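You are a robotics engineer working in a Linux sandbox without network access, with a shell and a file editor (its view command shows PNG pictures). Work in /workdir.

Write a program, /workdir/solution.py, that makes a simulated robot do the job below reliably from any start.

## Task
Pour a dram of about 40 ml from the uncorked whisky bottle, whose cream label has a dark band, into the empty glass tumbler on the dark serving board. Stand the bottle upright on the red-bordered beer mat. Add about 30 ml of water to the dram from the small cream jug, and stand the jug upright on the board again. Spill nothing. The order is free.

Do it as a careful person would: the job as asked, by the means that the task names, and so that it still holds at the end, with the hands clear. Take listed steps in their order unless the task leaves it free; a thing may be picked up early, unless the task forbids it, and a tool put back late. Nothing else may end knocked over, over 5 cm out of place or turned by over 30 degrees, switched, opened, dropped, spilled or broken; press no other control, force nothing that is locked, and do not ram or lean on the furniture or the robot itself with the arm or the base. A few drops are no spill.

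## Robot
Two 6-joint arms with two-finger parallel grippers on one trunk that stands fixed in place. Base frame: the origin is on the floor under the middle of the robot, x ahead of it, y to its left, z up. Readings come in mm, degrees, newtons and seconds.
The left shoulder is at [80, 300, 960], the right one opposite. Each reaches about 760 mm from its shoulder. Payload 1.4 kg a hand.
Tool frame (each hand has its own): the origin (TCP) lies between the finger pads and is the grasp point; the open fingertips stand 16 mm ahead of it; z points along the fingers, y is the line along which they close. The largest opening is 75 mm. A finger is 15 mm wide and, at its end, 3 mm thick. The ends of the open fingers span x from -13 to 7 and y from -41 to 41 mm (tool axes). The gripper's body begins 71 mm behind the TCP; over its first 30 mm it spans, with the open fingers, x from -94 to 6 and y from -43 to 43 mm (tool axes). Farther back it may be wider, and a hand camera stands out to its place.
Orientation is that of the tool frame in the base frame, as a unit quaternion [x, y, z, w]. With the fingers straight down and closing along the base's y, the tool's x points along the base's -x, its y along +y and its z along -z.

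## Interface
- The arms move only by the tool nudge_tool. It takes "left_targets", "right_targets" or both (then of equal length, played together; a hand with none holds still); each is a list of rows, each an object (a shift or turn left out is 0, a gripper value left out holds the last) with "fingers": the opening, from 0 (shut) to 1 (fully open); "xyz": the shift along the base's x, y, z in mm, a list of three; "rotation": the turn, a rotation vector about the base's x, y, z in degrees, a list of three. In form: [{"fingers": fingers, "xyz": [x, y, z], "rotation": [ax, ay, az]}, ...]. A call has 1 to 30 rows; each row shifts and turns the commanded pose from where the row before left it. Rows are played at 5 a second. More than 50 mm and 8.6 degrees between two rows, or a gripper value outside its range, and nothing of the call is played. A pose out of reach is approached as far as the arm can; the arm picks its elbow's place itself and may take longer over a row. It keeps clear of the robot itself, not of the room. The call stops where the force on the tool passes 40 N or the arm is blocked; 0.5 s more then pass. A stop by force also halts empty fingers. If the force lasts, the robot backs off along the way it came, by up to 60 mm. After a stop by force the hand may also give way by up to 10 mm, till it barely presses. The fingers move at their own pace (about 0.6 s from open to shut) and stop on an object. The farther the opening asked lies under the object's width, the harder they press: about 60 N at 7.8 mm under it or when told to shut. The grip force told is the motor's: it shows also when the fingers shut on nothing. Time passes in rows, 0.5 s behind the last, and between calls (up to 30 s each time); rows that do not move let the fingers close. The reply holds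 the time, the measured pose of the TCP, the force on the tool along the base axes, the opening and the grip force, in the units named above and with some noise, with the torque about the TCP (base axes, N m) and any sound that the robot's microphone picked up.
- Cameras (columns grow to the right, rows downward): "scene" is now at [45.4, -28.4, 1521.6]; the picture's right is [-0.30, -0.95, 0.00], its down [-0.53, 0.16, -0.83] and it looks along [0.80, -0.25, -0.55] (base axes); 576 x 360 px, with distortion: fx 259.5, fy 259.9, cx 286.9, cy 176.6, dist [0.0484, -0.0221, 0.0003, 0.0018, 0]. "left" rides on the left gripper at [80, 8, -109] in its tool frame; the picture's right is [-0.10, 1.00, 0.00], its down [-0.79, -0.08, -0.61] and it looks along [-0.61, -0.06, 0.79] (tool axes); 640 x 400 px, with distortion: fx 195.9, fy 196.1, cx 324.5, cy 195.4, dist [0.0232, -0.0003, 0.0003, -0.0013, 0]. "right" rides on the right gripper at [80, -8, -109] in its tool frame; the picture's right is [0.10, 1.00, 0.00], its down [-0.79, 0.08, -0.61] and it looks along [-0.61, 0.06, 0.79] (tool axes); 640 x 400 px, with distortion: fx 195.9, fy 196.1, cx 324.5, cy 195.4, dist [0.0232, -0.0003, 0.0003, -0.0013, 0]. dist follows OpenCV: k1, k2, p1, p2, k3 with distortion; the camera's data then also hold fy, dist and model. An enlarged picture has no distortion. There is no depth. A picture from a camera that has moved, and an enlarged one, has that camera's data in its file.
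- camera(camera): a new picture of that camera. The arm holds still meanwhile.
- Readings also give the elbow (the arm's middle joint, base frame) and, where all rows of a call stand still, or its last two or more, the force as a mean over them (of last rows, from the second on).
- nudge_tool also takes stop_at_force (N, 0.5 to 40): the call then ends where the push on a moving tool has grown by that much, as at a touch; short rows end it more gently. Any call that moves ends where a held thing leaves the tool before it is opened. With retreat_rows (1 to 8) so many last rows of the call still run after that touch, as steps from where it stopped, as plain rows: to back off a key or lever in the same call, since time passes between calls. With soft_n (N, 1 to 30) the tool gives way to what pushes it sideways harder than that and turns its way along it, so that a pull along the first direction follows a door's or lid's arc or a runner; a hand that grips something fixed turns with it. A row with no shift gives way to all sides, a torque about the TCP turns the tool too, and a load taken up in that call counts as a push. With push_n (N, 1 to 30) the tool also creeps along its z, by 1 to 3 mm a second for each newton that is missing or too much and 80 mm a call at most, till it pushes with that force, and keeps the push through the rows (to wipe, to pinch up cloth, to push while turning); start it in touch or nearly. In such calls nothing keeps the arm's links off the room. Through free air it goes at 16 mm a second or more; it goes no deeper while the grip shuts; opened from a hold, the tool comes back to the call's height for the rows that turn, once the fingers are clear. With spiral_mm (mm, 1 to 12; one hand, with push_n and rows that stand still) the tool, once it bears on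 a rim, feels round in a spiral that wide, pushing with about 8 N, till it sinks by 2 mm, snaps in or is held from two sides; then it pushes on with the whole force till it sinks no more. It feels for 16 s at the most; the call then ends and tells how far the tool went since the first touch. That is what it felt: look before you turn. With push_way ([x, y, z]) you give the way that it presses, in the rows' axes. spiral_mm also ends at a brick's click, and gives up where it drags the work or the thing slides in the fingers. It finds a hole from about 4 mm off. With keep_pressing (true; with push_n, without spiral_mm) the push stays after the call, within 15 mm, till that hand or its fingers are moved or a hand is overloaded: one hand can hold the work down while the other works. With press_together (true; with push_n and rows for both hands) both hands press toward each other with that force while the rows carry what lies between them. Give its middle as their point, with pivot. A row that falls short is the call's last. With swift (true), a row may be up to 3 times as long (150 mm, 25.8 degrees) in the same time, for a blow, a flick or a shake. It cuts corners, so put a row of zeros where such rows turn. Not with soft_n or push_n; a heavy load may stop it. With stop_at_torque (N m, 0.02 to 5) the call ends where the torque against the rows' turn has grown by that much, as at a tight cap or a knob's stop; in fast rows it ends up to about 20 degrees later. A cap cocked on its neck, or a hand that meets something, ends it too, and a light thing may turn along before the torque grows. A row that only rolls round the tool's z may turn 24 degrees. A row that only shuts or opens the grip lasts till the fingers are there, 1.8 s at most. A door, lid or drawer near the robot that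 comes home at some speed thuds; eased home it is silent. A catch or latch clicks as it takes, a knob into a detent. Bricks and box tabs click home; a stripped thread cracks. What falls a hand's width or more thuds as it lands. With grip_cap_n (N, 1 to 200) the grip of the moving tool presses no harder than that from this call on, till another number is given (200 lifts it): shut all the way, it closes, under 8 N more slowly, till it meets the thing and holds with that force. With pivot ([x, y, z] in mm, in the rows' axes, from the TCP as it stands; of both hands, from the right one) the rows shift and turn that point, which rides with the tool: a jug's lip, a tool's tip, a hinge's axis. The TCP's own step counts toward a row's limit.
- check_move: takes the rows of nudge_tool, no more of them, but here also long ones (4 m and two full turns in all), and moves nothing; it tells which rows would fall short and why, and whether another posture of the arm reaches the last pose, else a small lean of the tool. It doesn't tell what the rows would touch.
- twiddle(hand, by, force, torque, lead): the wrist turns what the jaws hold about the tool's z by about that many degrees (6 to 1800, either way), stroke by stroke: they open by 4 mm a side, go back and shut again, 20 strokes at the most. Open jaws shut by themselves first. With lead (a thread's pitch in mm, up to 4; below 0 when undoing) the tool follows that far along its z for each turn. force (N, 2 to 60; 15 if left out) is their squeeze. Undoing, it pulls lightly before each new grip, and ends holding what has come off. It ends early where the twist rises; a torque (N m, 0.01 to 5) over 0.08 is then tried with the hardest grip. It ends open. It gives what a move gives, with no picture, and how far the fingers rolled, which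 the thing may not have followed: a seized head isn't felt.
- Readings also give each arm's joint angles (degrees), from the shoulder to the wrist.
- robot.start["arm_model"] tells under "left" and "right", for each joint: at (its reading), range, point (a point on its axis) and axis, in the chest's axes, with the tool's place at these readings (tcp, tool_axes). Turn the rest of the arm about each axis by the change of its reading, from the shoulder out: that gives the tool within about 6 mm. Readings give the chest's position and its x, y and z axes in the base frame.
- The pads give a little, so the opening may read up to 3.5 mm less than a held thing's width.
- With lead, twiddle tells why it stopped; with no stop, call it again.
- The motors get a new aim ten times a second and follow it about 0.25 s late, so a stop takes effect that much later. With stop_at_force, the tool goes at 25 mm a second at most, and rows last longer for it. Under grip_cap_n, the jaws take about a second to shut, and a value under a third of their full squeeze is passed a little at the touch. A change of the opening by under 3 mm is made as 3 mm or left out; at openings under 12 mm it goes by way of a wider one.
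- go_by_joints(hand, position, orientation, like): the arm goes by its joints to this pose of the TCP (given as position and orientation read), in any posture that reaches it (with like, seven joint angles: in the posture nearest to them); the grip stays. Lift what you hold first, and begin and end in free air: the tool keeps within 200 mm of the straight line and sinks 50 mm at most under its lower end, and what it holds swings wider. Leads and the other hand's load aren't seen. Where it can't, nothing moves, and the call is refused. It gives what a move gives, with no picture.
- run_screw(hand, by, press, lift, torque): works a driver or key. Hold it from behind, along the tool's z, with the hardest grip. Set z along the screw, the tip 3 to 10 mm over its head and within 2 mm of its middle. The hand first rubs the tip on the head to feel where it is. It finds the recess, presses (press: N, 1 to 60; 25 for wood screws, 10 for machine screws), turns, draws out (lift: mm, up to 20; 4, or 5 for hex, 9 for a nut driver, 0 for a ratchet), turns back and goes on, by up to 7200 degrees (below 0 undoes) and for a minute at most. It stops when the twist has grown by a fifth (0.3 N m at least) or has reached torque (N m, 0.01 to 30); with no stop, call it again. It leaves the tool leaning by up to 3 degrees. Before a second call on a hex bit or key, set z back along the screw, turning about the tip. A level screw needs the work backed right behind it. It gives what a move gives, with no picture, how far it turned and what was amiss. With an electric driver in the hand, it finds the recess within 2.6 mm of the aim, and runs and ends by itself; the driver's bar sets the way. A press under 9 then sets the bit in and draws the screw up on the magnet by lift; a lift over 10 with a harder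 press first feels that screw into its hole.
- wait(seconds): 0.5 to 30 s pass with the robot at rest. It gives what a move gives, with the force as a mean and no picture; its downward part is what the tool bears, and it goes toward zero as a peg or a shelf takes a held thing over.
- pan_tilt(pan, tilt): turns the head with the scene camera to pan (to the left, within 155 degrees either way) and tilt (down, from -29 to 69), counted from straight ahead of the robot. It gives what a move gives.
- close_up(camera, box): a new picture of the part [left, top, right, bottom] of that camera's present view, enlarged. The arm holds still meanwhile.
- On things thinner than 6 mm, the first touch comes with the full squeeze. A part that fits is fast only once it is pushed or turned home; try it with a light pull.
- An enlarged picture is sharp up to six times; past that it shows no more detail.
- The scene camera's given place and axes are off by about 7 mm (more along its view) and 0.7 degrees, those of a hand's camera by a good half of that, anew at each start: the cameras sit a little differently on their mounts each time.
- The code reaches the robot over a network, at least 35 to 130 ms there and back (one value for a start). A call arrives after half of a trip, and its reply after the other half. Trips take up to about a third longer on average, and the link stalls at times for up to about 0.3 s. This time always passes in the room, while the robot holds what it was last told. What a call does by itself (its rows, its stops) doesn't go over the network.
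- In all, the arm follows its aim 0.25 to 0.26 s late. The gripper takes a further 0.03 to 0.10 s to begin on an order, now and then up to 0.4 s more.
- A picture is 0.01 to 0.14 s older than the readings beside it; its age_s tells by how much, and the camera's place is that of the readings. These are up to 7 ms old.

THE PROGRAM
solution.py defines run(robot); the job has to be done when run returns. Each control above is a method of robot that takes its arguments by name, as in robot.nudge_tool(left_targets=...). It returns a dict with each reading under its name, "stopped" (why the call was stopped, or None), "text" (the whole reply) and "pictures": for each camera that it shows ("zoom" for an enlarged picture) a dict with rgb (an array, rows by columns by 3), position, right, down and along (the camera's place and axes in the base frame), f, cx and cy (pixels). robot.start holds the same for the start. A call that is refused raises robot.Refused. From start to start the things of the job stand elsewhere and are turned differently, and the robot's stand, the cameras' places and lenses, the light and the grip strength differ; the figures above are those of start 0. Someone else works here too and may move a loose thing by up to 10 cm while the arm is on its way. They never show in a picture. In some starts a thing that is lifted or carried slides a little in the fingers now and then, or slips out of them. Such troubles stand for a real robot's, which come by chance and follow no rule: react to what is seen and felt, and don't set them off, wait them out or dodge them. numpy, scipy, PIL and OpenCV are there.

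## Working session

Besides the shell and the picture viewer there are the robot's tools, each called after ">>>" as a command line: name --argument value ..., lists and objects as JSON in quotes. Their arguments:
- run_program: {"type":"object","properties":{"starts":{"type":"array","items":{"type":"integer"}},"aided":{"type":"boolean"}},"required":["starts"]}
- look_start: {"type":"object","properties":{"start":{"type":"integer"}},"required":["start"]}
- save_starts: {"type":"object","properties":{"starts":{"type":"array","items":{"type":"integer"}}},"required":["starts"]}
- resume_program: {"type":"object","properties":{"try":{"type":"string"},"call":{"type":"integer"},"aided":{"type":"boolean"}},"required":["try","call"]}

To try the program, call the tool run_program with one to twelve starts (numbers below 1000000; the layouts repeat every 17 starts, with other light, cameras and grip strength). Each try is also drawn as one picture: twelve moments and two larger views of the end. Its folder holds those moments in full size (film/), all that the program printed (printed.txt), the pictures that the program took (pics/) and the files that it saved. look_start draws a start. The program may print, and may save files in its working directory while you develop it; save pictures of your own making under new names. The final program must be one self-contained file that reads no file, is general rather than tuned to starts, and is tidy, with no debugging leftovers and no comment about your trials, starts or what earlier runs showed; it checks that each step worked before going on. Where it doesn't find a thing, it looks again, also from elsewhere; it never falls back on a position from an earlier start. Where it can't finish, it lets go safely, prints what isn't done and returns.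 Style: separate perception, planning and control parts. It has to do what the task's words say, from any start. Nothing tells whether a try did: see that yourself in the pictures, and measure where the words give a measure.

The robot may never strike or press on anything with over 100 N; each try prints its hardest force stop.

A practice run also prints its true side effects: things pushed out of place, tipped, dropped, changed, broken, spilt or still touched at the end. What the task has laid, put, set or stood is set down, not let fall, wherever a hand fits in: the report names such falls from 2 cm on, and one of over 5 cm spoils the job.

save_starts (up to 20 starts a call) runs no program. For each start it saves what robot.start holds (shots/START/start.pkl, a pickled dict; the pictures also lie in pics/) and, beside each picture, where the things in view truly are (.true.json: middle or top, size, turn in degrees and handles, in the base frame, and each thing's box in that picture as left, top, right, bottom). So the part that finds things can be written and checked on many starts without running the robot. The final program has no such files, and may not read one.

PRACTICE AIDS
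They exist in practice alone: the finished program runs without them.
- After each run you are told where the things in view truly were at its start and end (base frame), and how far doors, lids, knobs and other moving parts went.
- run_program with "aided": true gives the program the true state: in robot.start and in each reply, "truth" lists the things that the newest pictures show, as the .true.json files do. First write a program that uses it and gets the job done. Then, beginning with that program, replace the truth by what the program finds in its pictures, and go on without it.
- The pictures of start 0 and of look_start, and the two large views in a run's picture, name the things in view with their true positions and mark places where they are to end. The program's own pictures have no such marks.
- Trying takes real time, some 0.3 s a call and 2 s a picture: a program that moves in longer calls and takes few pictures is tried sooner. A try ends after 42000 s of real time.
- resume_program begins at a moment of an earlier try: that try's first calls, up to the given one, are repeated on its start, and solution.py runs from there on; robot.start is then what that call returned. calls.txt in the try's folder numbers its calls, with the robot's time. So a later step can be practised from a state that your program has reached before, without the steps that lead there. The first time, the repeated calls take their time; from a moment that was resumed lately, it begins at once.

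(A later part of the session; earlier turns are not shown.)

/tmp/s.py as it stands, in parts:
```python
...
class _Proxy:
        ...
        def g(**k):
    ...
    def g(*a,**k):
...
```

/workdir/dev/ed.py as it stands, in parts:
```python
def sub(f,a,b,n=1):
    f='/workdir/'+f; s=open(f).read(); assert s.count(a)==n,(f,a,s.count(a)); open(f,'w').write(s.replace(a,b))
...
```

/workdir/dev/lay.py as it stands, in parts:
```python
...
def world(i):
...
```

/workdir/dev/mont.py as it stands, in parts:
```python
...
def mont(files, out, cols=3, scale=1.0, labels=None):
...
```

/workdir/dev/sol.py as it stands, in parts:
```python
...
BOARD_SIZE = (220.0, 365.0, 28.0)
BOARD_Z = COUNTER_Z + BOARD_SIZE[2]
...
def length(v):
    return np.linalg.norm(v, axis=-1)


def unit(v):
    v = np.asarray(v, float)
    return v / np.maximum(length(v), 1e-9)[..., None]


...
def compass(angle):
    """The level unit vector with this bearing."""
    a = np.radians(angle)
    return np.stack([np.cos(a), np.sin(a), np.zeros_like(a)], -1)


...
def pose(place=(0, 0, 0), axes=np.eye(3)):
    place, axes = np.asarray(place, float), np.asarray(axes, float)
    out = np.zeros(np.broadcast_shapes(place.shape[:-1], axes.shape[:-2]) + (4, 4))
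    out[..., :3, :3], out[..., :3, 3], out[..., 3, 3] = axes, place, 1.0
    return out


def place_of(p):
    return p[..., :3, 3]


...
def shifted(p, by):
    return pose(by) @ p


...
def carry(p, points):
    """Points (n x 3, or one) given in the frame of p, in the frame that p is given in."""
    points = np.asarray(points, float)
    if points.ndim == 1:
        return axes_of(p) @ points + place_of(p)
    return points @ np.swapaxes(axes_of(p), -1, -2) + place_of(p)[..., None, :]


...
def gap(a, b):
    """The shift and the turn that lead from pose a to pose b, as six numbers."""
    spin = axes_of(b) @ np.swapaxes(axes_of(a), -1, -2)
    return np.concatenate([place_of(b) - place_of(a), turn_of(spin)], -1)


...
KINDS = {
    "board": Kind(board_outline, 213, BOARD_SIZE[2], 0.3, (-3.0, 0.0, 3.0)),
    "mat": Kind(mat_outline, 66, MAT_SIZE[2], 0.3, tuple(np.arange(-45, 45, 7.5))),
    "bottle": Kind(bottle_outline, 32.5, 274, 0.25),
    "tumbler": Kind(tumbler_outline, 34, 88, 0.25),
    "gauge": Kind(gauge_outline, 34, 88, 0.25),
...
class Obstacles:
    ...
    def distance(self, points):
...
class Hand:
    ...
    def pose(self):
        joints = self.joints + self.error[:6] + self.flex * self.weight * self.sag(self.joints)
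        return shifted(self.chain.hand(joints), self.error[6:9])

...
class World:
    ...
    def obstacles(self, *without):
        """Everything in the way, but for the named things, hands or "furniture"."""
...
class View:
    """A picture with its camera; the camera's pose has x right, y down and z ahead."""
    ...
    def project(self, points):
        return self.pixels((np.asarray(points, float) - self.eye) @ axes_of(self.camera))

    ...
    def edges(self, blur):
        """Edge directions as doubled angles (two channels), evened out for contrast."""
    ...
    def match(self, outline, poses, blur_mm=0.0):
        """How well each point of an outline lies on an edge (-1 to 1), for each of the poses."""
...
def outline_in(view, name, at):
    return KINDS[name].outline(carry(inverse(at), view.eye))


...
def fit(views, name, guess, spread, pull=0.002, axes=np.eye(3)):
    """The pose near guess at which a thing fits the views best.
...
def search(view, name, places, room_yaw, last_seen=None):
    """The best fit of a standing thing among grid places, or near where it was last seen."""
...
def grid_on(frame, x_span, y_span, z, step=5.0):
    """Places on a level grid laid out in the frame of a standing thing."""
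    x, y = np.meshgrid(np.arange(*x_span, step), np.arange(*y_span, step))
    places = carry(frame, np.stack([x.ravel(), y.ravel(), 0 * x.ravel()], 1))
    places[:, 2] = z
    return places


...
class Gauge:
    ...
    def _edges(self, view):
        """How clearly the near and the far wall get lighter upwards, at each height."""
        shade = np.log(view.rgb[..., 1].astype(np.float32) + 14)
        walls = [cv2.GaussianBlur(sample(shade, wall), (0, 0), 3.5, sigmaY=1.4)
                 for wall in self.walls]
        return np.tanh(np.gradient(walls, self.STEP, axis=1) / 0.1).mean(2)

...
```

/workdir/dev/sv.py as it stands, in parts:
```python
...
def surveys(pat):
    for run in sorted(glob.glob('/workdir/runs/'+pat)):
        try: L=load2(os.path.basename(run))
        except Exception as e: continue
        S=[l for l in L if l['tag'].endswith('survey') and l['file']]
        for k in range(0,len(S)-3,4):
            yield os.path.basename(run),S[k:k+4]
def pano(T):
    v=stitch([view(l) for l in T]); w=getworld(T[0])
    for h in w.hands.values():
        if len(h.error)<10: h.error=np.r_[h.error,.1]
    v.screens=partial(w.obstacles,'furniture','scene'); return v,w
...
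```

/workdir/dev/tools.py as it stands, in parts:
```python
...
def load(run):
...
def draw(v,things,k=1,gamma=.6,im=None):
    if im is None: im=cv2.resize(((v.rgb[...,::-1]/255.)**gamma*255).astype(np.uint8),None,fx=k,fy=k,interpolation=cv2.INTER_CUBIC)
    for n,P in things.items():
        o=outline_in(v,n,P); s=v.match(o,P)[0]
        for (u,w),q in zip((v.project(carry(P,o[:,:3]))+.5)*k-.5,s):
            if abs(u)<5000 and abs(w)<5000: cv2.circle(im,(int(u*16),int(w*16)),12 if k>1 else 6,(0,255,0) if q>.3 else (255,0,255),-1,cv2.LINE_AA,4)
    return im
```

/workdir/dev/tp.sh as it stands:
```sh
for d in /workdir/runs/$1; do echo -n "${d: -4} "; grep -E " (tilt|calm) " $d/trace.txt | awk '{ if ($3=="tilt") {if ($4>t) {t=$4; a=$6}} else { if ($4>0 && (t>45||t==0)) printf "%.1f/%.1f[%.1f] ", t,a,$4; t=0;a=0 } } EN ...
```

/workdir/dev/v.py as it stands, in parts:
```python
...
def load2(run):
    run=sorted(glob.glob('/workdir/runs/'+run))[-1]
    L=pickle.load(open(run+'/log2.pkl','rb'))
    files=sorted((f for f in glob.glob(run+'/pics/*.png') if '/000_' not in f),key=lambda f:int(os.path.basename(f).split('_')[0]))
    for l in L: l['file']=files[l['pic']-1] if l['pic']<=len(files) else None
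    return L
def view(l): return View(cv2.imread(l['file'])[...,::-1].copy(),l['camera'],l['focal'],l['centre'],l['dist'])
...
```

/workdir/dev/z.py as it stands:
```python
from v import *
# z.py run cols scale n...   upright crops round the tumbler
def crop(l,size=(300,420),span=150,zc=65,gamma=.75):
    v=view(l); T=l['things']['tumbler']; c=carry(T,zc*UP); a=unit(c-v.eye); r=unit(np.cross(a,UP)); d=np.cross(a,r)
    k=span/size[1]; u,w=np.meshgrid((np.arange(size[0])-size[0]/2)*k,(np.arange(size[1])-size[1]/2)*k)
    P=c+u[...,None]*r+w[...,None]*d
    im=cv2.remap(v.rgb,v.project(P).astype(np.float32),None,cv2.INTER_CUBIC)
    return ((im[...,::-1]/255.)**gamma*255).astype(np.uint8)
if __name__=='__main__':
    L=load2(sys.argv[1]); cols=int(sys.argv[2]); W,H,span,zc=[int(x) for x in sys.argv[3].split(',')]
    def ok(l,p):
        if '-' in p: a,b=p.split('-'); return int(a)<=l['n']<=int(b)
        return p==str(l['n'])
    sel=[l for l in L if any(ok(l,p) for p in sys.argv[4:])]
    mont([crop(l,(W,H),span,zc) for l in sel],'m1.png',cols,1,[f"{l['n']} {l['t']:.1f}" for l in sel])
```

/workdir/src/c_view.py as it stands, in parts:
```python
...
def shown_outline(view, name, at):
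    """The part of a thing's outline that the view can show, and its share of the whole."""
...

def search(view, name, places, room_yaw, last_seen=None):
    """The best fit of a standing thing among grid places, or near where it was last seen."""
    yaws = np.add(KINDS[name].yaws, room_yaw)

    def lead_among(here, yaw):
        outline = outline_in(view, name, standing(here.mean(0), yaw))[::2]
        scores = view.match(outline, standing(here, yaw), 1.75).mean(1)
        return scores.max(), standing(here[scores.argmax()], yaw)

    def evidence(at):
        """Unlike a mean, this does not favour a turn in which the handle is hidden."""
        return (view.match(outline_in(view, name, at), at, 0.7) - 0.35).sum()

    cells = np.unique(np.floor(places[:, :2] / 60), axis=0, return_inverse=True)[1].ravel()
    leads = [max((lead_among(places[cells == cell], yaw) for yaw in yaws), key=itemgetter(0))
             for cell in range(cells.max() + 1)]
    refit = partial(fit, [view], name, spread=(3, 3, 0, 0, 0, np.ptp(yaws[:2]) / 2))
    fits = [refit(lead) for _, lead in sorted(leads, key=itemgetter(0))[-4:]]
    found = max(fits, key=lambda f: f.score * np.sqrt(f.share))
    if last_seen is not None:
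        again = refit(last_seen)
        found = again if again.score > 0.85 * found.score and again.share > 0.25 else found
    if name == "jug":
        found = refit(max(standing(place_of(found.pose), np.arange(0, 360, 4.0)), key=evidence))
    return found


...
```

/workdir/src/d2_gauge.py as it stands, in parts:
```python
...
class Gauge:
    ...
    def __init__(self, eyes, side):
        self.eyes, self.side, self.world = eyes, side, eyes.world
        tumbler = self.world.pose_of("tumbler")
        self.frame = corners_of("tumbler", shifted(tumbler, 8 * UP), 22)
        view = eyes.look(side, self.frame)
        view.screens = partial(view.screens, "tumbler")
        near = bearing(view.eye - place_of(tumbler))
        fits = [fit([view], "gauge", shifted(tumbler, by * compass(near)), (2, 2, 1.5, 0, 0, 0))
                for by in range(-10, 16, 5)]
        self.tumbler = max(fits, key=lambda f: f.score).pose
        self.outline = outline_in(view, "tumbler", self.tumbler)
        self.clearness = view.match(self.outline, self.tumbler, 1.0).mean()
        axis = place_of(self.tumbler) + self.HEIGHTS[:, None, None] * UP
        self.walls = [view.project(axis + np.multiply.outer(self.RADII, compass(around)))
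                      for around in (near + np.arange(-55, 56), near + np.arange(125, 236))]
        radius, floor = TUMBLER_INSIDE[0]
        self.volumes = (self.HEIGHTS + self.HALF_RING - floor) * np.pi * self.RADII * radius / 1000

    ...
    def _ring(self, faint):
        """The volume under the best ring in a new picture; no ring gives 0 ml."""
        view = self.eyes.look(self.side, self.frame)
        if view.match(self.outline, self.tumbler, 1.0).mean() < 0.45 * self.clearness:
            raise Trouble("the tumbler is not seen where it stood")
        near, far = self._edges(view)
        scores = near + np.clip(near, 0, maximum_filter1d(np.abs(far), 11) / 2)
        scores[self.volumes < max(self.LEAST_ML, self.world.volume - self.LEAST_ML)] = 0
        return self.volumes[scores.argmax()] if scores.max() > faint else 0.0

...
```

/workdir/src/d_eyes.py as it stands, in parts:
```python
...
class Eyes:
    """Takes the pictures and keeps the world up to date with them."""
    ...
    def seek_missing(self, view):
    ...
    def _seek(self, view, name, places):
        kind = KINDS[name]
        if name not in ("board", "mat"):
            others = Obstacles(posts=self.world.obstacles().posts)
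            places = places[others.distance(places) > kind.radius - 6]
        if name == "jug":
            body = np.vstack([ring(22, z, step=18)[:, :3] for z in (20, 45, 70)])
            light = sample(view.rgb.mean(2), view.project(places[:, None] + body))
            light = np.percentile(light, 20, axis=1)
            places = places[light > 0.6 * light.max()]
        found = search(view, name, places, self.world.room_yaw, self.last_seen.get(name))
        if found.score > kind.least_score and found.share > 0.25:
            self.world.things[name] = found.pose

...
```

```bash
cd /workdir/dev; cat > q1.py <<'E'
from sv import *
ims=[]
for run,T in surveys('032_start2054'):
    n=T[0]['n']
    if n not in (302,417,423) and not 300<n<306: continue
    v,w=pano(T); th=T[0]['things']; w.things.update({k:th[k] for k in ('board','jug','jar','bottle') if k in th})
    print(n,{k:place_of(p).round() for k,p in th.items()})
    for p in ((612,-61.5),(607,-62),(663,-220)):
        f=fit([v],'tumbler',pose((*p,931)),(3,3,0,0,0,0)); print('  ',p,place_of(f.pose),f.score,f.share)
    c=v.project(np.array([660,-160,970.])).astype(int)
    for t in ({},{k:th[k] for k in ('tumbler','jar') if k in th}):
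        im=draw(v,t,2); ims.append(im[max(0,2*c[1]-220):2*c[1]+180,2*c[0]-320:2*c[0]+320])
mont(ims,'/workdir/m1.png',2,1)
E
python3 q1.py
```

```text
302 {'board': array([ 689., -161.,  903.]), 'jug': array([ 632., -162.,  931.]), 'bottle': array([722., 294., 905.]), 'jar': array([ 653., -293.,  931.]), 'tumbler': array([612., -62., 931.]), 'dasher': array([734., -95., 931.]), 'mat': array([720., 294., 903.]), 'cork': array([597., 351., 903.])}
   (612, -61.5) [612.21 -61.58 931.  ] 0.54980487 1.0
   (607, -62) [612.15 -61.59 931.  ] 0.54970336 1.0
   (663, -220) [ 662.85 -219.67  931.  ] 0.4464807 0.7421052631578947
417 {'board': array([ 690., -161.,  903.]), 'jug': array([ 632., -163.,  931.]), 'bottle': array([722., 294., 905.]), 'jar': array([ 653., -293.,  931.]), 'tumbler': array([ 663., -220.,  931.]), 'dasher': array([734., -95., 931.]), 'mat': array([720., 294., 903.]), 'cork': array([597., 350., 903.])}
   (612, -61.5) [616.71 -61.39 931.  ] 0.36746582 1.0
   (607, -62) [616.65 -61.4  931.  ] 0.367459 1.0
   (663, -220) [ 663.23 -219.77  931.  ] 0.45061886 0.7368421052631579
423 {'board': array([ 689., -161.,  903.]), 'jug': array([ 632., -163.,  931.]), 'bottle': array([722., 294., 905.]), 'jar': array([ 653., -293.,  931.]), 'tumbler': array([ 663., -220.,  931.]), 'dasher': array([733., -95., 931.]), 'mat': array([719., 294., 903.]), 'cork': array([597., 350., 903.])}
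   (612, -61.5) [616.44 -61.4  931.  ] 0.35886428 1.0
   (607, -62) [611.84 -62.3  931.  ] 0.34759444 1.0
   (663, -220) [ 662.75 -219.58  931.  ] 0.45593604 0.7368421052631579
```

View /workdir/m1.png

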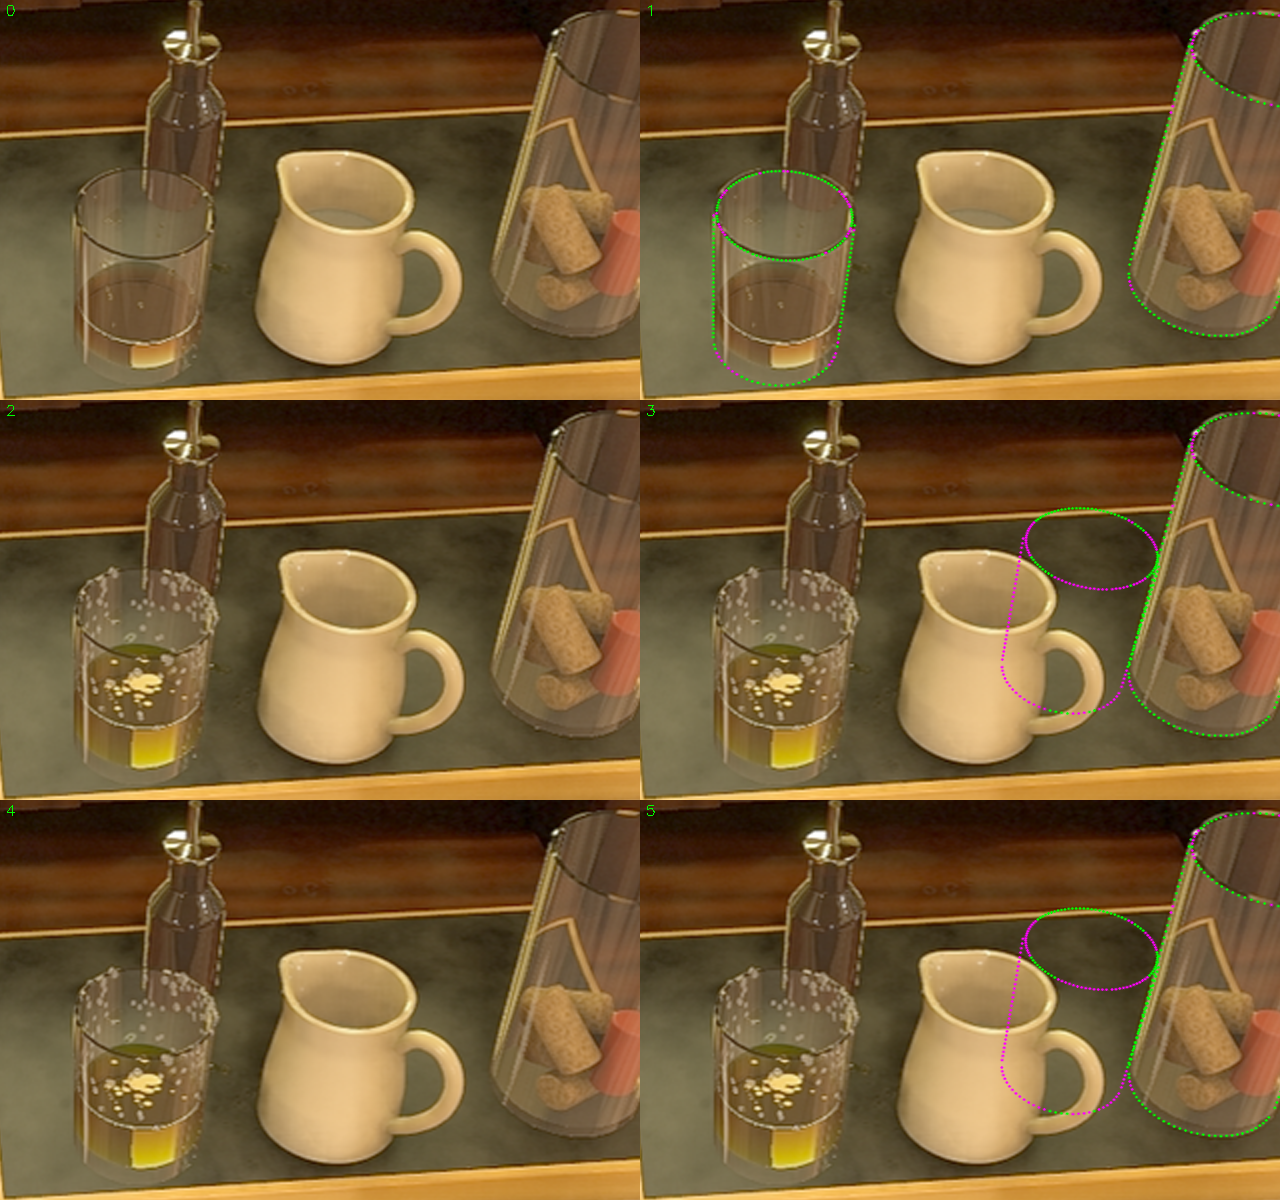

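```bash
cd /workdir; (timeout 560 python3 dev/replay.py '032_start2053' 9999 2>&1 | tail -8) & (timeout 560 python3 dev/replay.py '032_start2056' 9999 2>&1 | tail -8); wait; bash dev/tp.sh '032_start205[346]'; grep -B8 -A3 TROUBLE runs/032_start2053/trace.txt | cut -c1-170
```

```text
The tumbler holds 40 ml after pouring from the bottle.
321 Setback: the tumbler is not seen where it stood.
The tumbler holds 67 ml after pouring from the jug.
The dram is poured and watered; the bottle and the jug are put away.
The tumbler holds 39 ml after pouring from the bottle.
The tumbler holds 68 ml after pouring from the jug.
The dram is poured and watered; the bottle and the jug are put away.
2053 98.8/98.8[31.0] 99.4/99.4[40.2] 68.0/68.0[40.2] [40.2] 49.4/49.4[40.5] 57.7/57.7[60.9] 46.5/46.5[60.9] 49.0/49.0[60.9] 51.6/51.6[60.9] 54.2/54.2[60.9] 56.8/56.8[61.6] 59.2/59.2[67.4] 
2054 95.3/95.3[20.5] 96.4/96.4[36.7] 96.5/96.5[43.8] 68.0/68.0[43.1] [43.1] 49.4/49.4[43.1] 57.8/57.8[63.8] 59.5/59.5[73.9] 
2056 99.0/99.0[30.3] 99.7/99.7[38.8] 68.0/68.0[38.1] [38.1] 49.4/49.4[38.1] 57.6/57.6[47.8] 62.9/62.9[67.6] 
316  365.0 fit jug [-0.3  0.7 -0.  -0.4 -0.1  0.2] score 0.57 [('s', 0.55, 0.44), ('l', 0.55, 0.68), ('r', 0.6, 0.92)] dt 0.31
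316  365.0 fit jug [-0.3  0.7 -0.  -0.4 -0.   0.1] score 0.57 [('s', 0.55, 0.44), ('l', 0.55, 0.68), ('r', 0.6, 0.92)] dt 0.15
316  365.0 fit jug [ 6.1  7.9 10.1 -0.4 -0.   0.1] score 0.57 [('s', 0.55, 0.44), ('l', 0.55, 0.68), ('r', 0.6, 0.92)] dt 0.17
317  365.0   follow left 3 [ 536.7  -28.2 1073.7] miss [-0.1 -0.2  0.  -0.1  0.   0. ] bias [-0.  0. -0. -0.  0. -0.] w 3.00 o 63.00
318  365.0   follow left 8 [ 539.3  -25.3 1066.9] miss [-0.  0. -0.  0.  0. -0.] bias [-0.  0. -0. -0.  0. -0.] w 3.00 o 63.00
318  365.0 tilt 57.74 is 57.74
319  365.0   follow left 3 [ 538.   -26.7 1070.8] miss [-0.  0. -0.  0.  0. -0.] bias [-0.  0. -0. -0.  0. -0.] w 3.00 o 63.00
319  365.0 tilt 51.74 is 51.74
321  370.0 TROUBLE pour/read/_ring the tumbler is not seen where it stood
322  370.0   follow left 12 [ 535.6  -29.4 1099.5] miss [-0.  0. -0.  0.  0. -0.] bias [-0. -0.  0. -0.  0. -0.] w 3.00 o 63.00
322  370.0 tilt 30 is 30.00
322  370.0 > look_round
```

```bash
cd /workdir; ls runs/*/log2.pkl | cut -d/ -f2 | cut -d_ -f1 | uniq -c; grep -h "search tumbler" runs/02[4-8]*/trace.txt runs/031*/trace.txt | awk '{print $(NF-3)}' | sort -n | awk '{a[NR]=$1} END{print NR; for(i=1;i<=20;i++) printf "%s ",a[i]; print a[int(NR/2)]}'
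```

```text
      1 013
      3 014
      3 015
      1 016
      1 017
      1 018
      4 019
     12 020
     12 022
     12 024
     12 025
     12 026
     12 028
      2 029
     12 031
      3 032
351
0.35 0.37 0.38 0.39 0.40 0.40 0.40 0.40 0.41 0.41 0.41 0.41 0.41 0.41 0.42 0.42 0.42 0.42 0.42 0.42 0.54
```

```bash
cd /workdir/dev; cat > q2.py <<'E'
from v import *
# clearness ratios in all gauge pictures
rows=[]
for run in sorted(glob.glob('/workdir/runs/02[68]*/log2.pkl')+glob.glob('/workdir/runs/03[12]*/log2.pkl')):
    name=run.split('/')[-2]; L=load2(name); cur=None
    for i,l in enumerate(L):
        if not l['file']: continue
        if l['tag'].endswith('__init__'):
            v=view(l); T=l['things']['tumbler']; o=outline_in(v,'tumbler',T); cur=[name,l['n'],v.match(o,T,1.).mean(),[]]; rows.append(cur)
        elif l['tag'].endswith('_ring') and (i+1==len(L) or not L[i+1]['tag'].endswith('_ring') or L[i+1]['n']>l['n']+2):
            v=view(l); cur[3].append(v.match(o,T,1.).mean())
rows=[(min(r[3])/r[2],r[0],r[1],r[2],min(r[3])) for r in rows if r[3]]
rows.sort(); print(len(rows))
for r in rows[:14]: print('%.2f %s %d %.2f %.2f'%r)
E
python3 q2.py; python3 z.py 032_start2053 4 300,420,150,65 305-321 | tail -1; grep -E "fit gauge|ring" ../runs/032_start2053/trace.txt | sed -n '1,200p' | awk '$1>280 && $1<330' | cut -c1-140
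```

```text
78
0.46 032_start2053 277 0.24 0.11
0.62 031_start619 232 0.43 0.27
0.65 031_start618 360 0.41 0.27
0.66 028_start510 523 0.32 0.21
0.69 031_start612 358 0.28 0.19
0.71 028_start521 365 0.38 0.27
0.72 026_start408 352 0.28 0.20
0.73 026_start410 264 0.32 0.24
0.75 028_start524 417 0.37 0.28
0.76 026_start411 263 0.42 0.32
0.76 026_start417 307 0.41 0.31
0.76 028_start522 360 0.28 0.22
0.76 028_start516 389 0.38 0.29
0.77 026_start416 311 0.40 0.31
281  329.0 ring 40.23 1.21
283  331.0 ring 40.23 1.20
285  333.0 ring 40.23 1.20
287  335.0 ring 40.23 1.20
289  337.0 ring 40.23 1.21
298  346.0 ring 40.23 1.13
300  348.0 ring 40.23 1.13
302  350.0 ring 40.23 1.15
306  355.0 ring 42.36 1.09
308  357.0 ring 40.23 1.14
310  359.0 ring 40.23 1.12
312  361.0 ring 40.94 1.13
321  370.0 TROUBLE pour/read/_ring the tumbler is not seen where it stood
```

View /workdir/dev/m1.png

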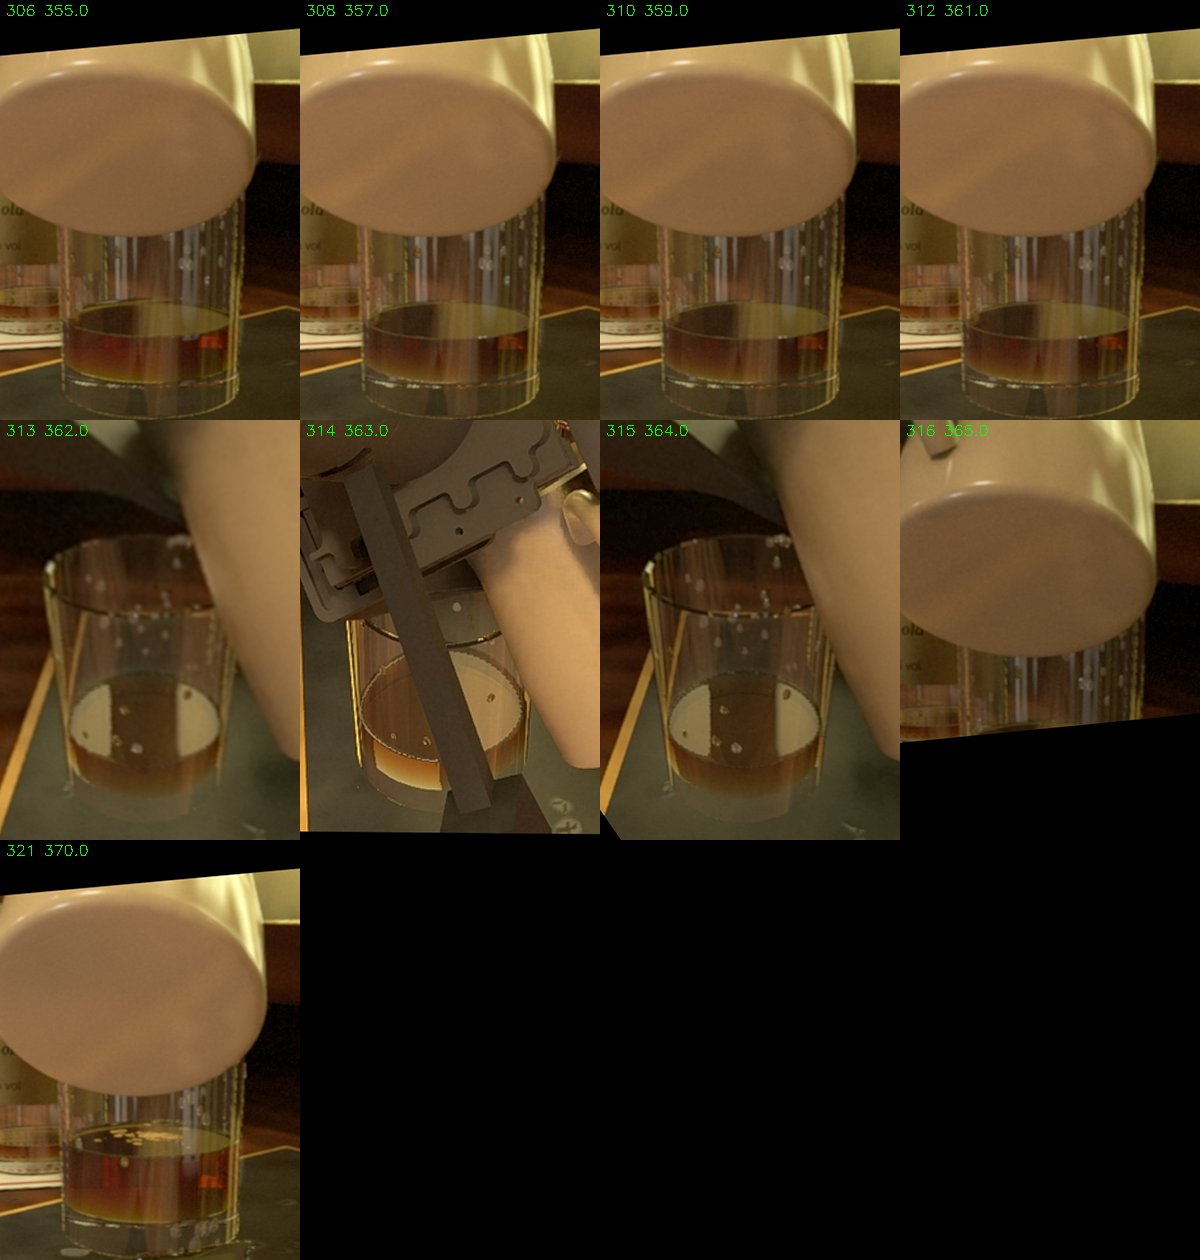

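```bash
cd /workdir/dev; export OMP_NUM_THREADS=1; cat > q3.py <<'E'
from v import *
def outs(v,T):
    t=outline_in(v,'tumbler',T); g=outline_in(v,'gauge',T)
    return [t,t[t[:,2]<54],g[g[:,2]<54],g]
rows=[]
for run in sorted(glob.glob('/workdir/runs/02[68]*/log2.pkl')+glob.glob('/workdir/runs/03[12]*/log2.pkl')):
    name=run.split('/')[-2]; L=load2(name); cur=None
    for i,l in enumerate(L):
        if not l['file']: continue
        if l['tag'].endswith('__init__'):
            v=view(l); T=l['things']['tumbler']; O=outs(v,T)
            away=np.array([shifted(T,r*compass(a)) for r in (25,40,55) for a in range(0,360,30)])
            c=np.array([v.match(o,T,1.).mean() for o in O])
            cur=[name,l['n'],c,[],np.array([v.match(o,away,1.).mean(1) for o in O])/c[:,None]]; rows.append(cur)
        elif l['tag'].endswith('_ring') and (i+1==len(L) or not L[i+1]['tag'].endswith('_ring') or L[i+1]['n']>l['n']+2):
            v=view(l); cur[3].append([v.match(o,T,1.).mean() for o in O])
R=np.array([np.min(r[3],0)/r[2] for r in rows if r[3]]); A=np.hstack([r[4] for r in rows])
for k in range(4): print(k,'true min',np.sort(R[:,k])[:8],'away pct',np.percentile(A[k],[50,90,97,99]),'clear',np.percentile([r[2][k] for r in rows],[0,10,50]))
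E
cat > q4.py <<'E'
from sv import *
def masked(v,things,names,band,hull):
    u=View(v.rgb,v.camera,v.focal,v.centre,v.dist); u.screens=v.screens; v.edges(1); m=np.ones_like(v.free)
    for n in names:
        if n not in things: continue
        at=things[n]; px=v.project(carry(at,outline_in(v,n,at)[:,:3])).round().astype(np.int32)
        r=int(round(band*v.focal[0]/length(v.eye-place_of(at))))
        for p in px: cv2.circle(m,p.tolist(),r,0,-1)
        if hull and n!='board': cv2.fillConvexPoly(m,cv2.convexHull(px),0)
    u._edges={0:v._edges[0]*m[...,None]}
    return u
out=[]
for pat in sys.argv[2:]:
    for run,T in surveys(pat):
        th=dict(T[0]['things']); v,w=pano(T)
        if any(h.held for h in w.hands.values()) or 'tumbler' not in th: continue
        if '2054' in run and T[0]['n']>410:
            if T[0]['n']>425: continue
            th['tumbler']=pose((612,-61.5,931))
        w.things={k:th[k] for k in ('board','jug','jar','bottle') if k in th}
        x,y=BOARD_SIZE[0]/2,BOARD_SIZE[1]/2
        P=grid_on(th['board'],(10-x,x-9),(10-y,y-9),BOARD_Z)
        P=P[Obstacles(posts=w.obstacles().posts).distance(P)>28]; P=P[length(P-place_of(th['tumbler']))>60]
        row=[]
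        for u in (v,masked(v,th,w.things,3.,False),masked(v,th,w.things,4.5,False)):
            a=fit([u],'tumbler',th['tumbler'],(3,3,0,0,0,0)); b=search(u,'tumbler',P,0.)
            row.append((a.score,a.share,b.score,b.share,length(gap(a.pose,th['tumbler'])[:3])))
        out.append((run,T[0]['n'],np.array(row)))
pickle.dump(out,open(sys.argv[1],'wb'))
E
(python3 q3.py; timeout 480 python3 q4.py /tmp/a.pkl '031_*' '032_*') & timeout 560 python3 q4.py /tmp/b.pkl '028_*' '026_*'; wait
cat > q5.py <<'E'
import pickle,numpy as np
np.set_printoptions(precision=2,suppress=True,linewidth=200)
o=pickle.load(open('/tmp/a.pkl','rb'))+pickle.load(open('/tmp/b.pkl','rb')); R=np.array([r[2] for r in o]); print(len(o))
for k in range(R.shape[1]):
    a,sa,b,sb,d=R[:,k].T; q=a*sa**.5/(b*sb**.5)
    print(k,'true',np.sort(a)[:6],np.median(a).round(2),'phantom',np.sort(b)[-6:],np.median(b).round(2),'ratio',np.sort(q)[:8],'shift',np.sort(d)[-4:]); print('  ',[(o[i][0][-4:],o[i][1]) for i in q.argsort()[:6]])
E
python3 q5.py
```

```text
0 true min [0.46 0.62 0.65 0.66 0.69 0.71 0.72 0.73] away pct [0.29 0.58 0.81 1.03] clear [0.23 0.32 0.44]
1 true min [0.88 0.88 0.89 0.89 0.9  0.91 0.92 0.93] away pct [0.09 0.37 0.71 0.89] clear [0.15 0.39 0.5 ]
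2 true min [0.82 0.89 0.9  0.9  0.92 0.92 0.92 0.92] away pct [0.05 0.27 0.41 0.58] clear [0.07 0.3  0.4 ]
3 true min [0.73 0.74 0.8  0.8  0.81 0.82 0.82 0.83] away pct [0.22 0.42 0.57 0.71] clear [0.22 0.31 0.4 ]
225
0 true [0.36 0.37 0.4  0.4  0.4  0.41] 0.54 phantom [0.45 0.46 0.46 0.46 0.46 0.48] 0.34 ratio [0.92 0.95 1.09 1.1  1.12 1.15 1.15 1.16] shift [4.11 4.44 4.71 5.42]
   [('2054', 423), ('2054', 417), ('t422', 467), ('t620', 399), ('t416', 396), ('t620', 231)]
1 true [0.22 0.26 0.27 0.27 0.28 0.28] 0.49 phantom [0.31 0.31 0.31 0.31 0.31 0.31] 0.23 ratio [1.12 1.2  1.23 1.24 1.27 1.27 1.28 1.29] shift [4.83 4.98 5.02 6.02]
   [('1030', 313), ('t418', 5), ('1030', 5), ('t418', 186), ('t627', 346), ('t519', 228)]
2 true [0.2  0.23 0.24 0.25 0.26 0.26] 0.47 phantom [0.28 0.28 0.28 0.28 0.29 0.29] 0.23 ratio [0.97 1.02 1.14 1.15 1.2  1.24 1.24 1.27] shift [5.   5.06 5.07 6.03]
   [('t418', 302), ('1030', 313), ('t418', 186), ('t519', 187), ('1030', 5), ('t418', 5)]
```

```bash
cd /workdir; cat dev/ed.py; diff -r src dev/old/src031 && echo same; sed -n 1,60p src/a0_head.py
```

```text
def sub(f,a,b,n=1):
    f='/workdir/'+f; s=open(f).read(); assert s.count(a)==n,(f,a,s.count(a)); open(f,'w').write(s.replace(a,b))
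def cut(f,a,b,new):
    f='/workdir/'+f; s=open(f).read(); assert s.count(a)==1,(f,a,s.count(a)); i=s.index(a); j=s.index(b,i) if b else len(s); open(f,'w').write(s[:i]+new+s[j:])
same
"""Pour a dram of whisky, stand the bottle on the beer mat and add water from the jug.

Lengths are in mm, angles in degrees, volumes in ml. A pose is a 4 x 4 matrix.
The parts, in order: geometry, perception, planning, control and the job itself.
"""
from copy import copy
from dataclasses import dataclass, field
from functools import cache, partial
from itertools import product
from operator import itemgetter

import cv2
import numpy as np
from scipy.ndimage import maximum_filter1d
from scipy.spatial.distance import cdist
from scipy.spatial.transform import Rotation

DRAM_ML = 40.0
WATER_ML = 30.0

COUNTER_Z = 903.0
BOARD_SIZE = (220.0, 365.0, 28.0)
BOARD_Z = COUNTER_Z + BOARD_SIZE[2]
MAT_SIZE = (94.0, 94.0, 2.0)


class Trouble(Exception):
    """A step cannot be done or did not work."""


# ======================================================================================
# Geometry
# ======================================================================================

UP = np.array([0.0, 0.0, 1.0])


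def length(v):
    return np.linalg.norm(v, axis=-1)


def unit(v):
    v = np.asarray(v, float)
    return v / np.maximum(length(v), 1e-9)[..., None]


def bearing(v):
    return np.degrees(np.arctan2(v[..., 1], v[..., 0]))


def compass(angle):
    """The level unit vector with this bearing."""
    a = np.radians(angle)
    return np.stack([np.cos(a), np.sin(a), np.zeros_like(a)], -1)


def turn(vector):
    """Rotation matrices of rotation vectors."""
    angle = np.radians(length(vector))[..., None, None]
    cross = np.cross(np.eye(3), unit(vector)[..., None, :])
```

```bash
cd /workdir/dev; export OMP_NUM_THREADS=1; cat >> q3.py <<'E'
for r in sorted(rows,key=lambda r:r[2][2])[:5]: print(r[0],r[1],r[2],len(r[3]))
E
python3 q3.py | tail -5
```

```text
026_start424 48 [0.34 0.15 0.07 0.22] 12
026_start410 264 [0.32 0.32 0.25 0.28] 5
026_start413 303 [0.33 0.33 0.25 0.28] 6
031_start624 406 [0.32 0.34 0.27 0.29] 5
028_start517 51 [0.49 0.4  0.27 0.38] 12
```

```bash
cd /workdir/dev; export OMP_NUM_THREADS=1; python3 - <<'E'
from ed import *
sub('src/d2_gauge.py','''        self.outline = outline_in(view, "tumbler", self.tumbler)
''','''        outline = outline_in(view, "gauge", self.tumbler)
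        self.outline = outline[outline[:, 2] < self.HEIGHTS[-1]]    # the rim may get hidden
''')
sub('src/d2_gauge.py','< 0.45 * self.clearness','< 0.5 * self.clearness')
sub('src/c_view.py','''def search(view, name, places, room_yaw, last_seen=None):
    """The best fit of a standing thing among grid places, or near where it was last seen."""
    yaws = np.add(KINDS[name].yaws, room_yaw)
''','''def merit_of(view, name, others, found):
    """How much speaks for a fit; edges that the other things account for count by half."""
    outline = shown_outline(view, name, found.pose)[0]
    if not len(outline):
        return 0.0
    sights = carry(found.pose, outline[:, :3]) - view.eye
    weights = np.ones(len(outline))
    for other, at in others.items():
        taken = unit(carry(at, outline_in(view, other, at)[:, :3]) - view.eye)
        weights[cdist(unit(sights), taken).min(1) * length(sights) < 3.5] = 0.5
    return (view.match(outline, found.pose, 0.3) * weights).mean() * np.sqrt(found.share)


def search(view, name, places, room_yaw, others, last_seen=None):
    """The best fit of a standing thing among grid places, or near where it was last seen."""
    yaws = np.add(KINDS[name].yaws, room_yaw)
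    merit = partial(merit_of, view, name, others)
''')
sub('src/c_view.py','''    found = max(fits, key=lambda f: f.score * np.sqrt(f.share))
''','''    found = max(fits, key=merit)
''')
sub('src/c_view.py','''again.score > 0.85 * found.score and again.share > 0.25 else found''','''merit(again) > 0.85 * merit(found) and again.share > 0.25 else found''')
sub('src/d_eyes.py','''        found = search(view, name, places, self.world.room_yaw, self.last_seen.get(name))
''','''        found = search(view, name, places, self.world.room_yaw, self.world.things,
                       self.last_seen.get(name))
''')
E
cat > q6.py <<'E'
from sv import *
# regression: whole survey with the new ranking, and the tumbler's margins
out=[]
for pat in sys.argv[2:]:
    prev=(None,{})
    for run,T in surveys(pat):
        th=dict(T[0]['things']); v,w=pano(T)
        if '2054' in run and T[0]['n']>410:
            if T[0]['n']>425: continue
            th['tumbler']=pose((612,-61.5,931))
        for h in w.hands.values(): th.pop(h.held,None)
        e=Eyes.__new__(Eyes); e.world=w; e.last_seen={}; w.things={'board':th['board']}
        e.seek_missing(v)
        for k in set(th)|set(w.things):
            if k=='cork' and k not in th: continue
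            if k not in th or k not in w.things: print(run,T[0]['n'],k,'only old' if k in th else 'only new',flush=True)
            elif length(gap(th[k],w.things[k])[:2])>7: print(run,T[0]['n'],k,gap(th[k],w.things[k])[:2],flush=True)
        if 'tumbler' not in th: continue
        w.things={k:th[k] for k in ('board','jug','jar','bottle') if k in th}
        x,y=BOARD_SIZE[0]/2,BOARD_SIZE[1]/2
        P=grid_on(th['board'],(10-x,x-9),(10-y,y-9),BOARD_Z)
        P=P[Obstacles(posts=w.obstacles().posts).distance(P)>28]; P=P[length(P-place_of(th['tumbler']))>60]
        a=fit([v],'tumbler',th['tumbler'],(3,3,0,0,0,0)); b=search(v,'tumbler',P,0.,w.things)
        out.append((merit_of(v,'tumbler',w.things,a)/merit_of(v,'tumbler',w.things,b),run,T[0]['n']))
out.sort(); print(len(out),[('%.2f'%o[0],o[1][-4:],o[2]) for o in out[:6]])
E
python3 -c "import tools"; (timeout 570 python3 q6.py x '032_*' '031_*' & timeout 570 python3 q6.py x '028_*'; wait) | cut -c1-200 | tail -50
```

```text
028_start510 606 tumbler [ 5.69 -5.1 ]
028_start519 390 tumbler [ 8.31 -0.71]
72 [('1.46', 't519', 187), ('1.55', 't511', 361), ('1.55', 't519', 228), ('1.63', 't525', 231), ('1.66', 't516', 493), ('1.69', 't511', 233)]
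80 [('1.46', 't627', 346), ('1.56', 't620', 399), ('1.57', 't612', 436), ('1.58', 't620', 231), ('1.58', 't620', 185), ('1.61', 't620', 276)]
```

```bash
cd /workdir/dev; cat pud.py; python3 pud.py '03[12]_*' | tail -3
```

```text
from z import *
ims=[];labs=[]
for g in sys.argv[1:]:
  for d in sorted(glob.glob('/workdir/runs/'+g)):
    L=load2(os.path.basename(d))
    held=lambda l:[h['held'] for h in pickle.loads(l['world'])['hands'].values() if h['held']]
    R=[l for l in L if 'pour' in l['tag'] and held(l)==['jug'] and l['cam']!='scene' and not any(t in l['tag'] for t in('track','confirm','locate'))]
    if not R: continue
    ims.append(crop(R[-1],(400,170),85,10,.6)); labs.append(d[-4:])
mont(ims,'/workdir/m1.png',4,1,labs)Traceback (most recent call last):
  File "/workdir/dev/pud.py", line 5, in <module>
    L=load2(os.path.basename(d))
  File "/workdir/dev/v.py", line 4, in load2
    L=pickle.load(open(run+'/log2.pkl','rb'))
                  ~~~~^^^^^^^^^^^^^^^^^^^^^^
FileNotFoundError: [Errno 2] No such file or directory: '/workdir/runs/032_start2045/log2.pkl'
```

View /workdir/m1.png

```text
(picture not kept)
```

```bash
cd /workdir/dev; python3 pud.py '031_*' '032_start205[346]' | tail -3; cd ..; diff -rq src dev/old/src031
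```

```text
Files src/c_view.py and dev/old/src031/c_view.py differ
Files src/d2_gauge.py and dev/old/src031/d2_gauge.py differ
Files src/d_eyes.py and dev/old/src031/d_eyes.py differ
```

View /workdir/m1.png

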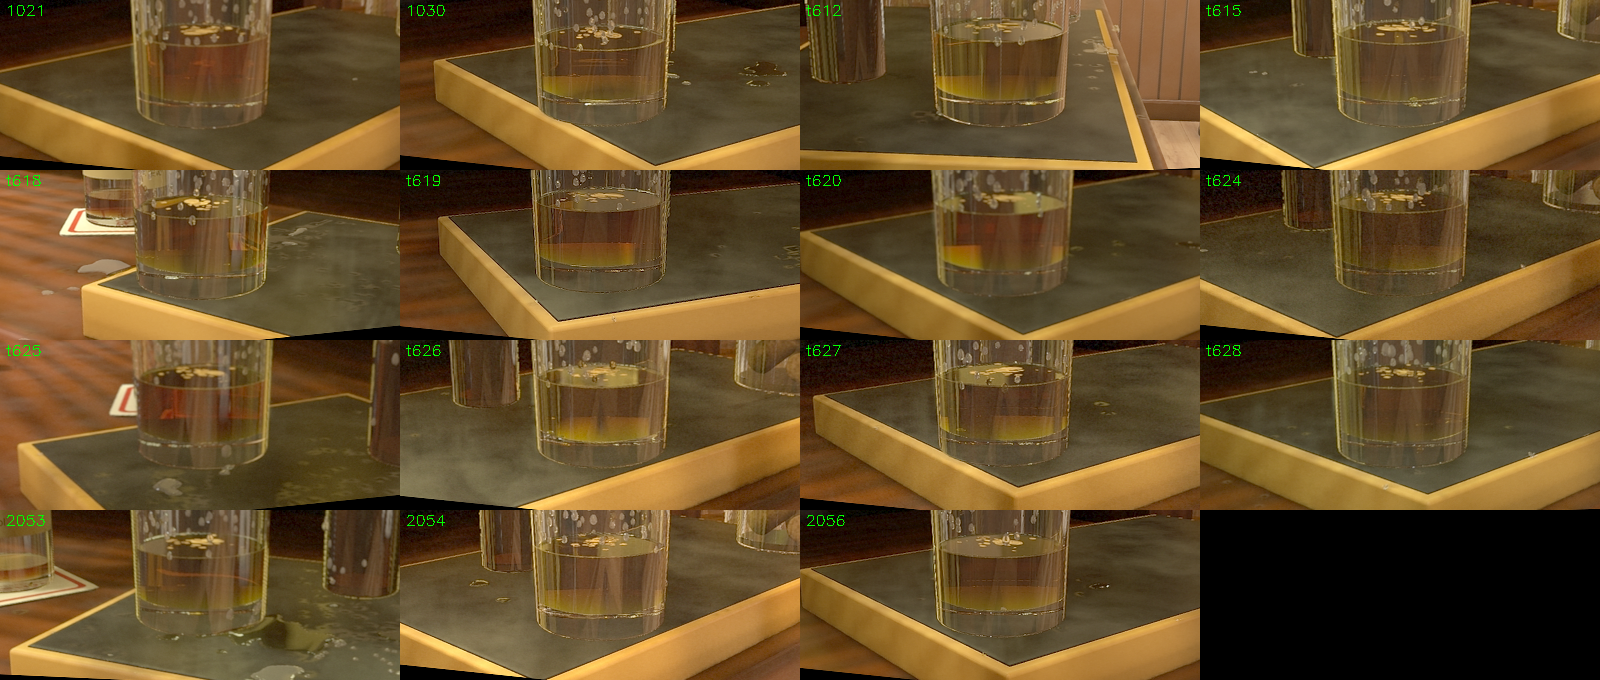

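```bash
cd /workdir; for d in runs/028_* runs/031_* runs/032_start205[346]; do echo -n "${d: -4} "; grep -E " take jug" $d/trace.txt | grep -v MOVE | tail -1 | sed -E 's/.*take jug (\w+) \[.*\]/\1/; s/dt.*//' | tr '\n' ' '; grep -E "[0-9] pour " $d/trace.txt | tail -1 | sed -E 's/np.float64//; s/array//; s/.*pour//; s/\]\)\).*//' ; done
```

```text
t510 right h-6 p20 d -22    ((300.0), 18, ([62.2, 51. , 40. , 31.3, 24.6, 19.3, 14.8
t511 right h16 p20 d 22    ((90.0), -26, ([70.2, 51. , 40. , 31.3, 24.6, 19.3, 14.8
t514 right h24 p30 d 29    ((96.0), -18, ([62.2, 51. , 40. , 31.3, 24.6, 19.3, 14.8
t516 left h-30 p20 d -29    ((246.0), 18, ([62.2, 51. , 40. , 31.3, 24.6, 19.6, 16.4
t517 right h-52 p40 d -43    ((306.0), 0, ([72.1, 51. , 40. , 31.3, 24.6, 19.3, 16.2
t519 right h29 p20 d 22    ((108.0), -26, ([70.2, 51. , 40. , 31.3, 24.6, 19.3, 15.2
t521 right h9 p20 d 29    ((102.0), -26, ([70.2, 51. , 40. , 31.3, 24.6, 19.3, 14.8
t522 right h42 p20 d 22    ((102.0), -26, ([70.2, 51. , 40. , 31.3, 24.6, 19.3, 15.4
t523 right h-10 p20 d 29    ((114.0), -26, ([70.2, 51. , 40. , 31.3, 24.6, 19.8, 16.2
t524 right h-9 p20 d 29    ((108.0), -26, ([70.2, 51. , 40. , 31.3, 24.6, 19.3, 15.2
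t525 right h13 p20 d 22    ((96.0), -18, ([62.2, 51. , 40. , 31.3, 24.6, 19.3, 14.8
t526 right h-38 p20 d 29    ((108.0), -26, ([70.2, 51. , 40. , 31.3, 24.6, 19.3, 14.8
1021 right h14 p20 d 22    ((90.0), -26, ([70.2, 51. , 40. , 31.3, 24.6, 19.3, 14.8
1030 right h13 p20 d 29    ((84.0), -26, ([70.2, 51. , 40. , 31.3, 24.6, 19.3, 15.7
t612 right h-2 p20 d -22    ((300.0), 18, ([62.2, 51. , 40. , 31.3, 24.6, 19.3, 14.8
t615 right h18 p30 d 29    ((90.0), -10, ([70.2, 51. , 40. , 31.3, 24.6, 19.3, 15.7
t618 left h-23 p20 d -29    ((246.0), 26, ([70.2, 51. , 40. , 31.3, 24.6, 19.4, 15.9
t619 right h-53 p40 d -43    ((294.0), 0, ([72.1, 51. , 40. , 31.3, 24.6, 19.3, 16.2
t620 right h-5 p20 d 22    ((102.0), -18, ([62.2, 51. , 40. , 31.3, 24.6, 19.3, 14.8
t624 right h23 p20 d 22    ((102.0), -10, ([70.2, 51. , 40. , 31.3, 24.6, 19.3, 15.7
t625 left h-13 p20 d 29    ((54.0), -26, ([70.2, 51. , 40. , 31.3, 24.6, 19.3, 15.5
t626 right h-4 p20 d 29    ((102.0), -18, ([62.2, 51. , 40. , 31.3, 24.6, 19.3, 14.8
t627 right h16 p20 d 22    ((96.0), -18, ([62.2, 51. , 40. , 31.3, 24.6, 19.3, 14.8
t628 right h14 p20 d -29    ((306.0), 18, ([62.2, 51. , 40. , 31.3, 24.6, 19.3, 14.8
2053 left h-14 p20 d 29    ((54.0), -26, ([70.2, 51. , 40. , 31.3, 24.6, 19.3, 15.3
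2054 right h20 p20 d 29    ((102.0), -26, ([70.2, 51. , 40. , 31.3, 24.6, 19.3, 15.7
2056 right h-15 p20 d 29    ((108.0), -18, ([62.2, 51. , 40. , 31.3, 24.6, 19.3, 14.8
```

```bash
cd /workdir/dev; cat > q7.py <<'E'
from sv import *
ims=[];labs=[]
for pat in sys.argv[1:]:
    last={}
    for run,T in surveys(pat): last[run]=T
    for run,T in last.items():
        v,w=pano(T); th=T[0]['things']; c=v.project(carry(th['board'],np.array([0,95,60.]))).astype(int)
        k=v.focal[0]/length(v.eye-place_of(th['board'])); a,b=int(150*k),int(110*k)
        im=draw(v,{},1)[max(0,c[1]-b):c[1]+b,c[0]-a:c[0]+a]; ims.append(cv2.resize(im,(480,352),interpolation=cv2.INTER_CUBIC)); labs.append(run[-4:])
mont(ims,'/workdir/m1.png',3,1,labs)
E
python3 q7.py 032_start2053 031_start618 031_start625 031_start612 031_start1030 031_start619
```

```text
(no output)
```

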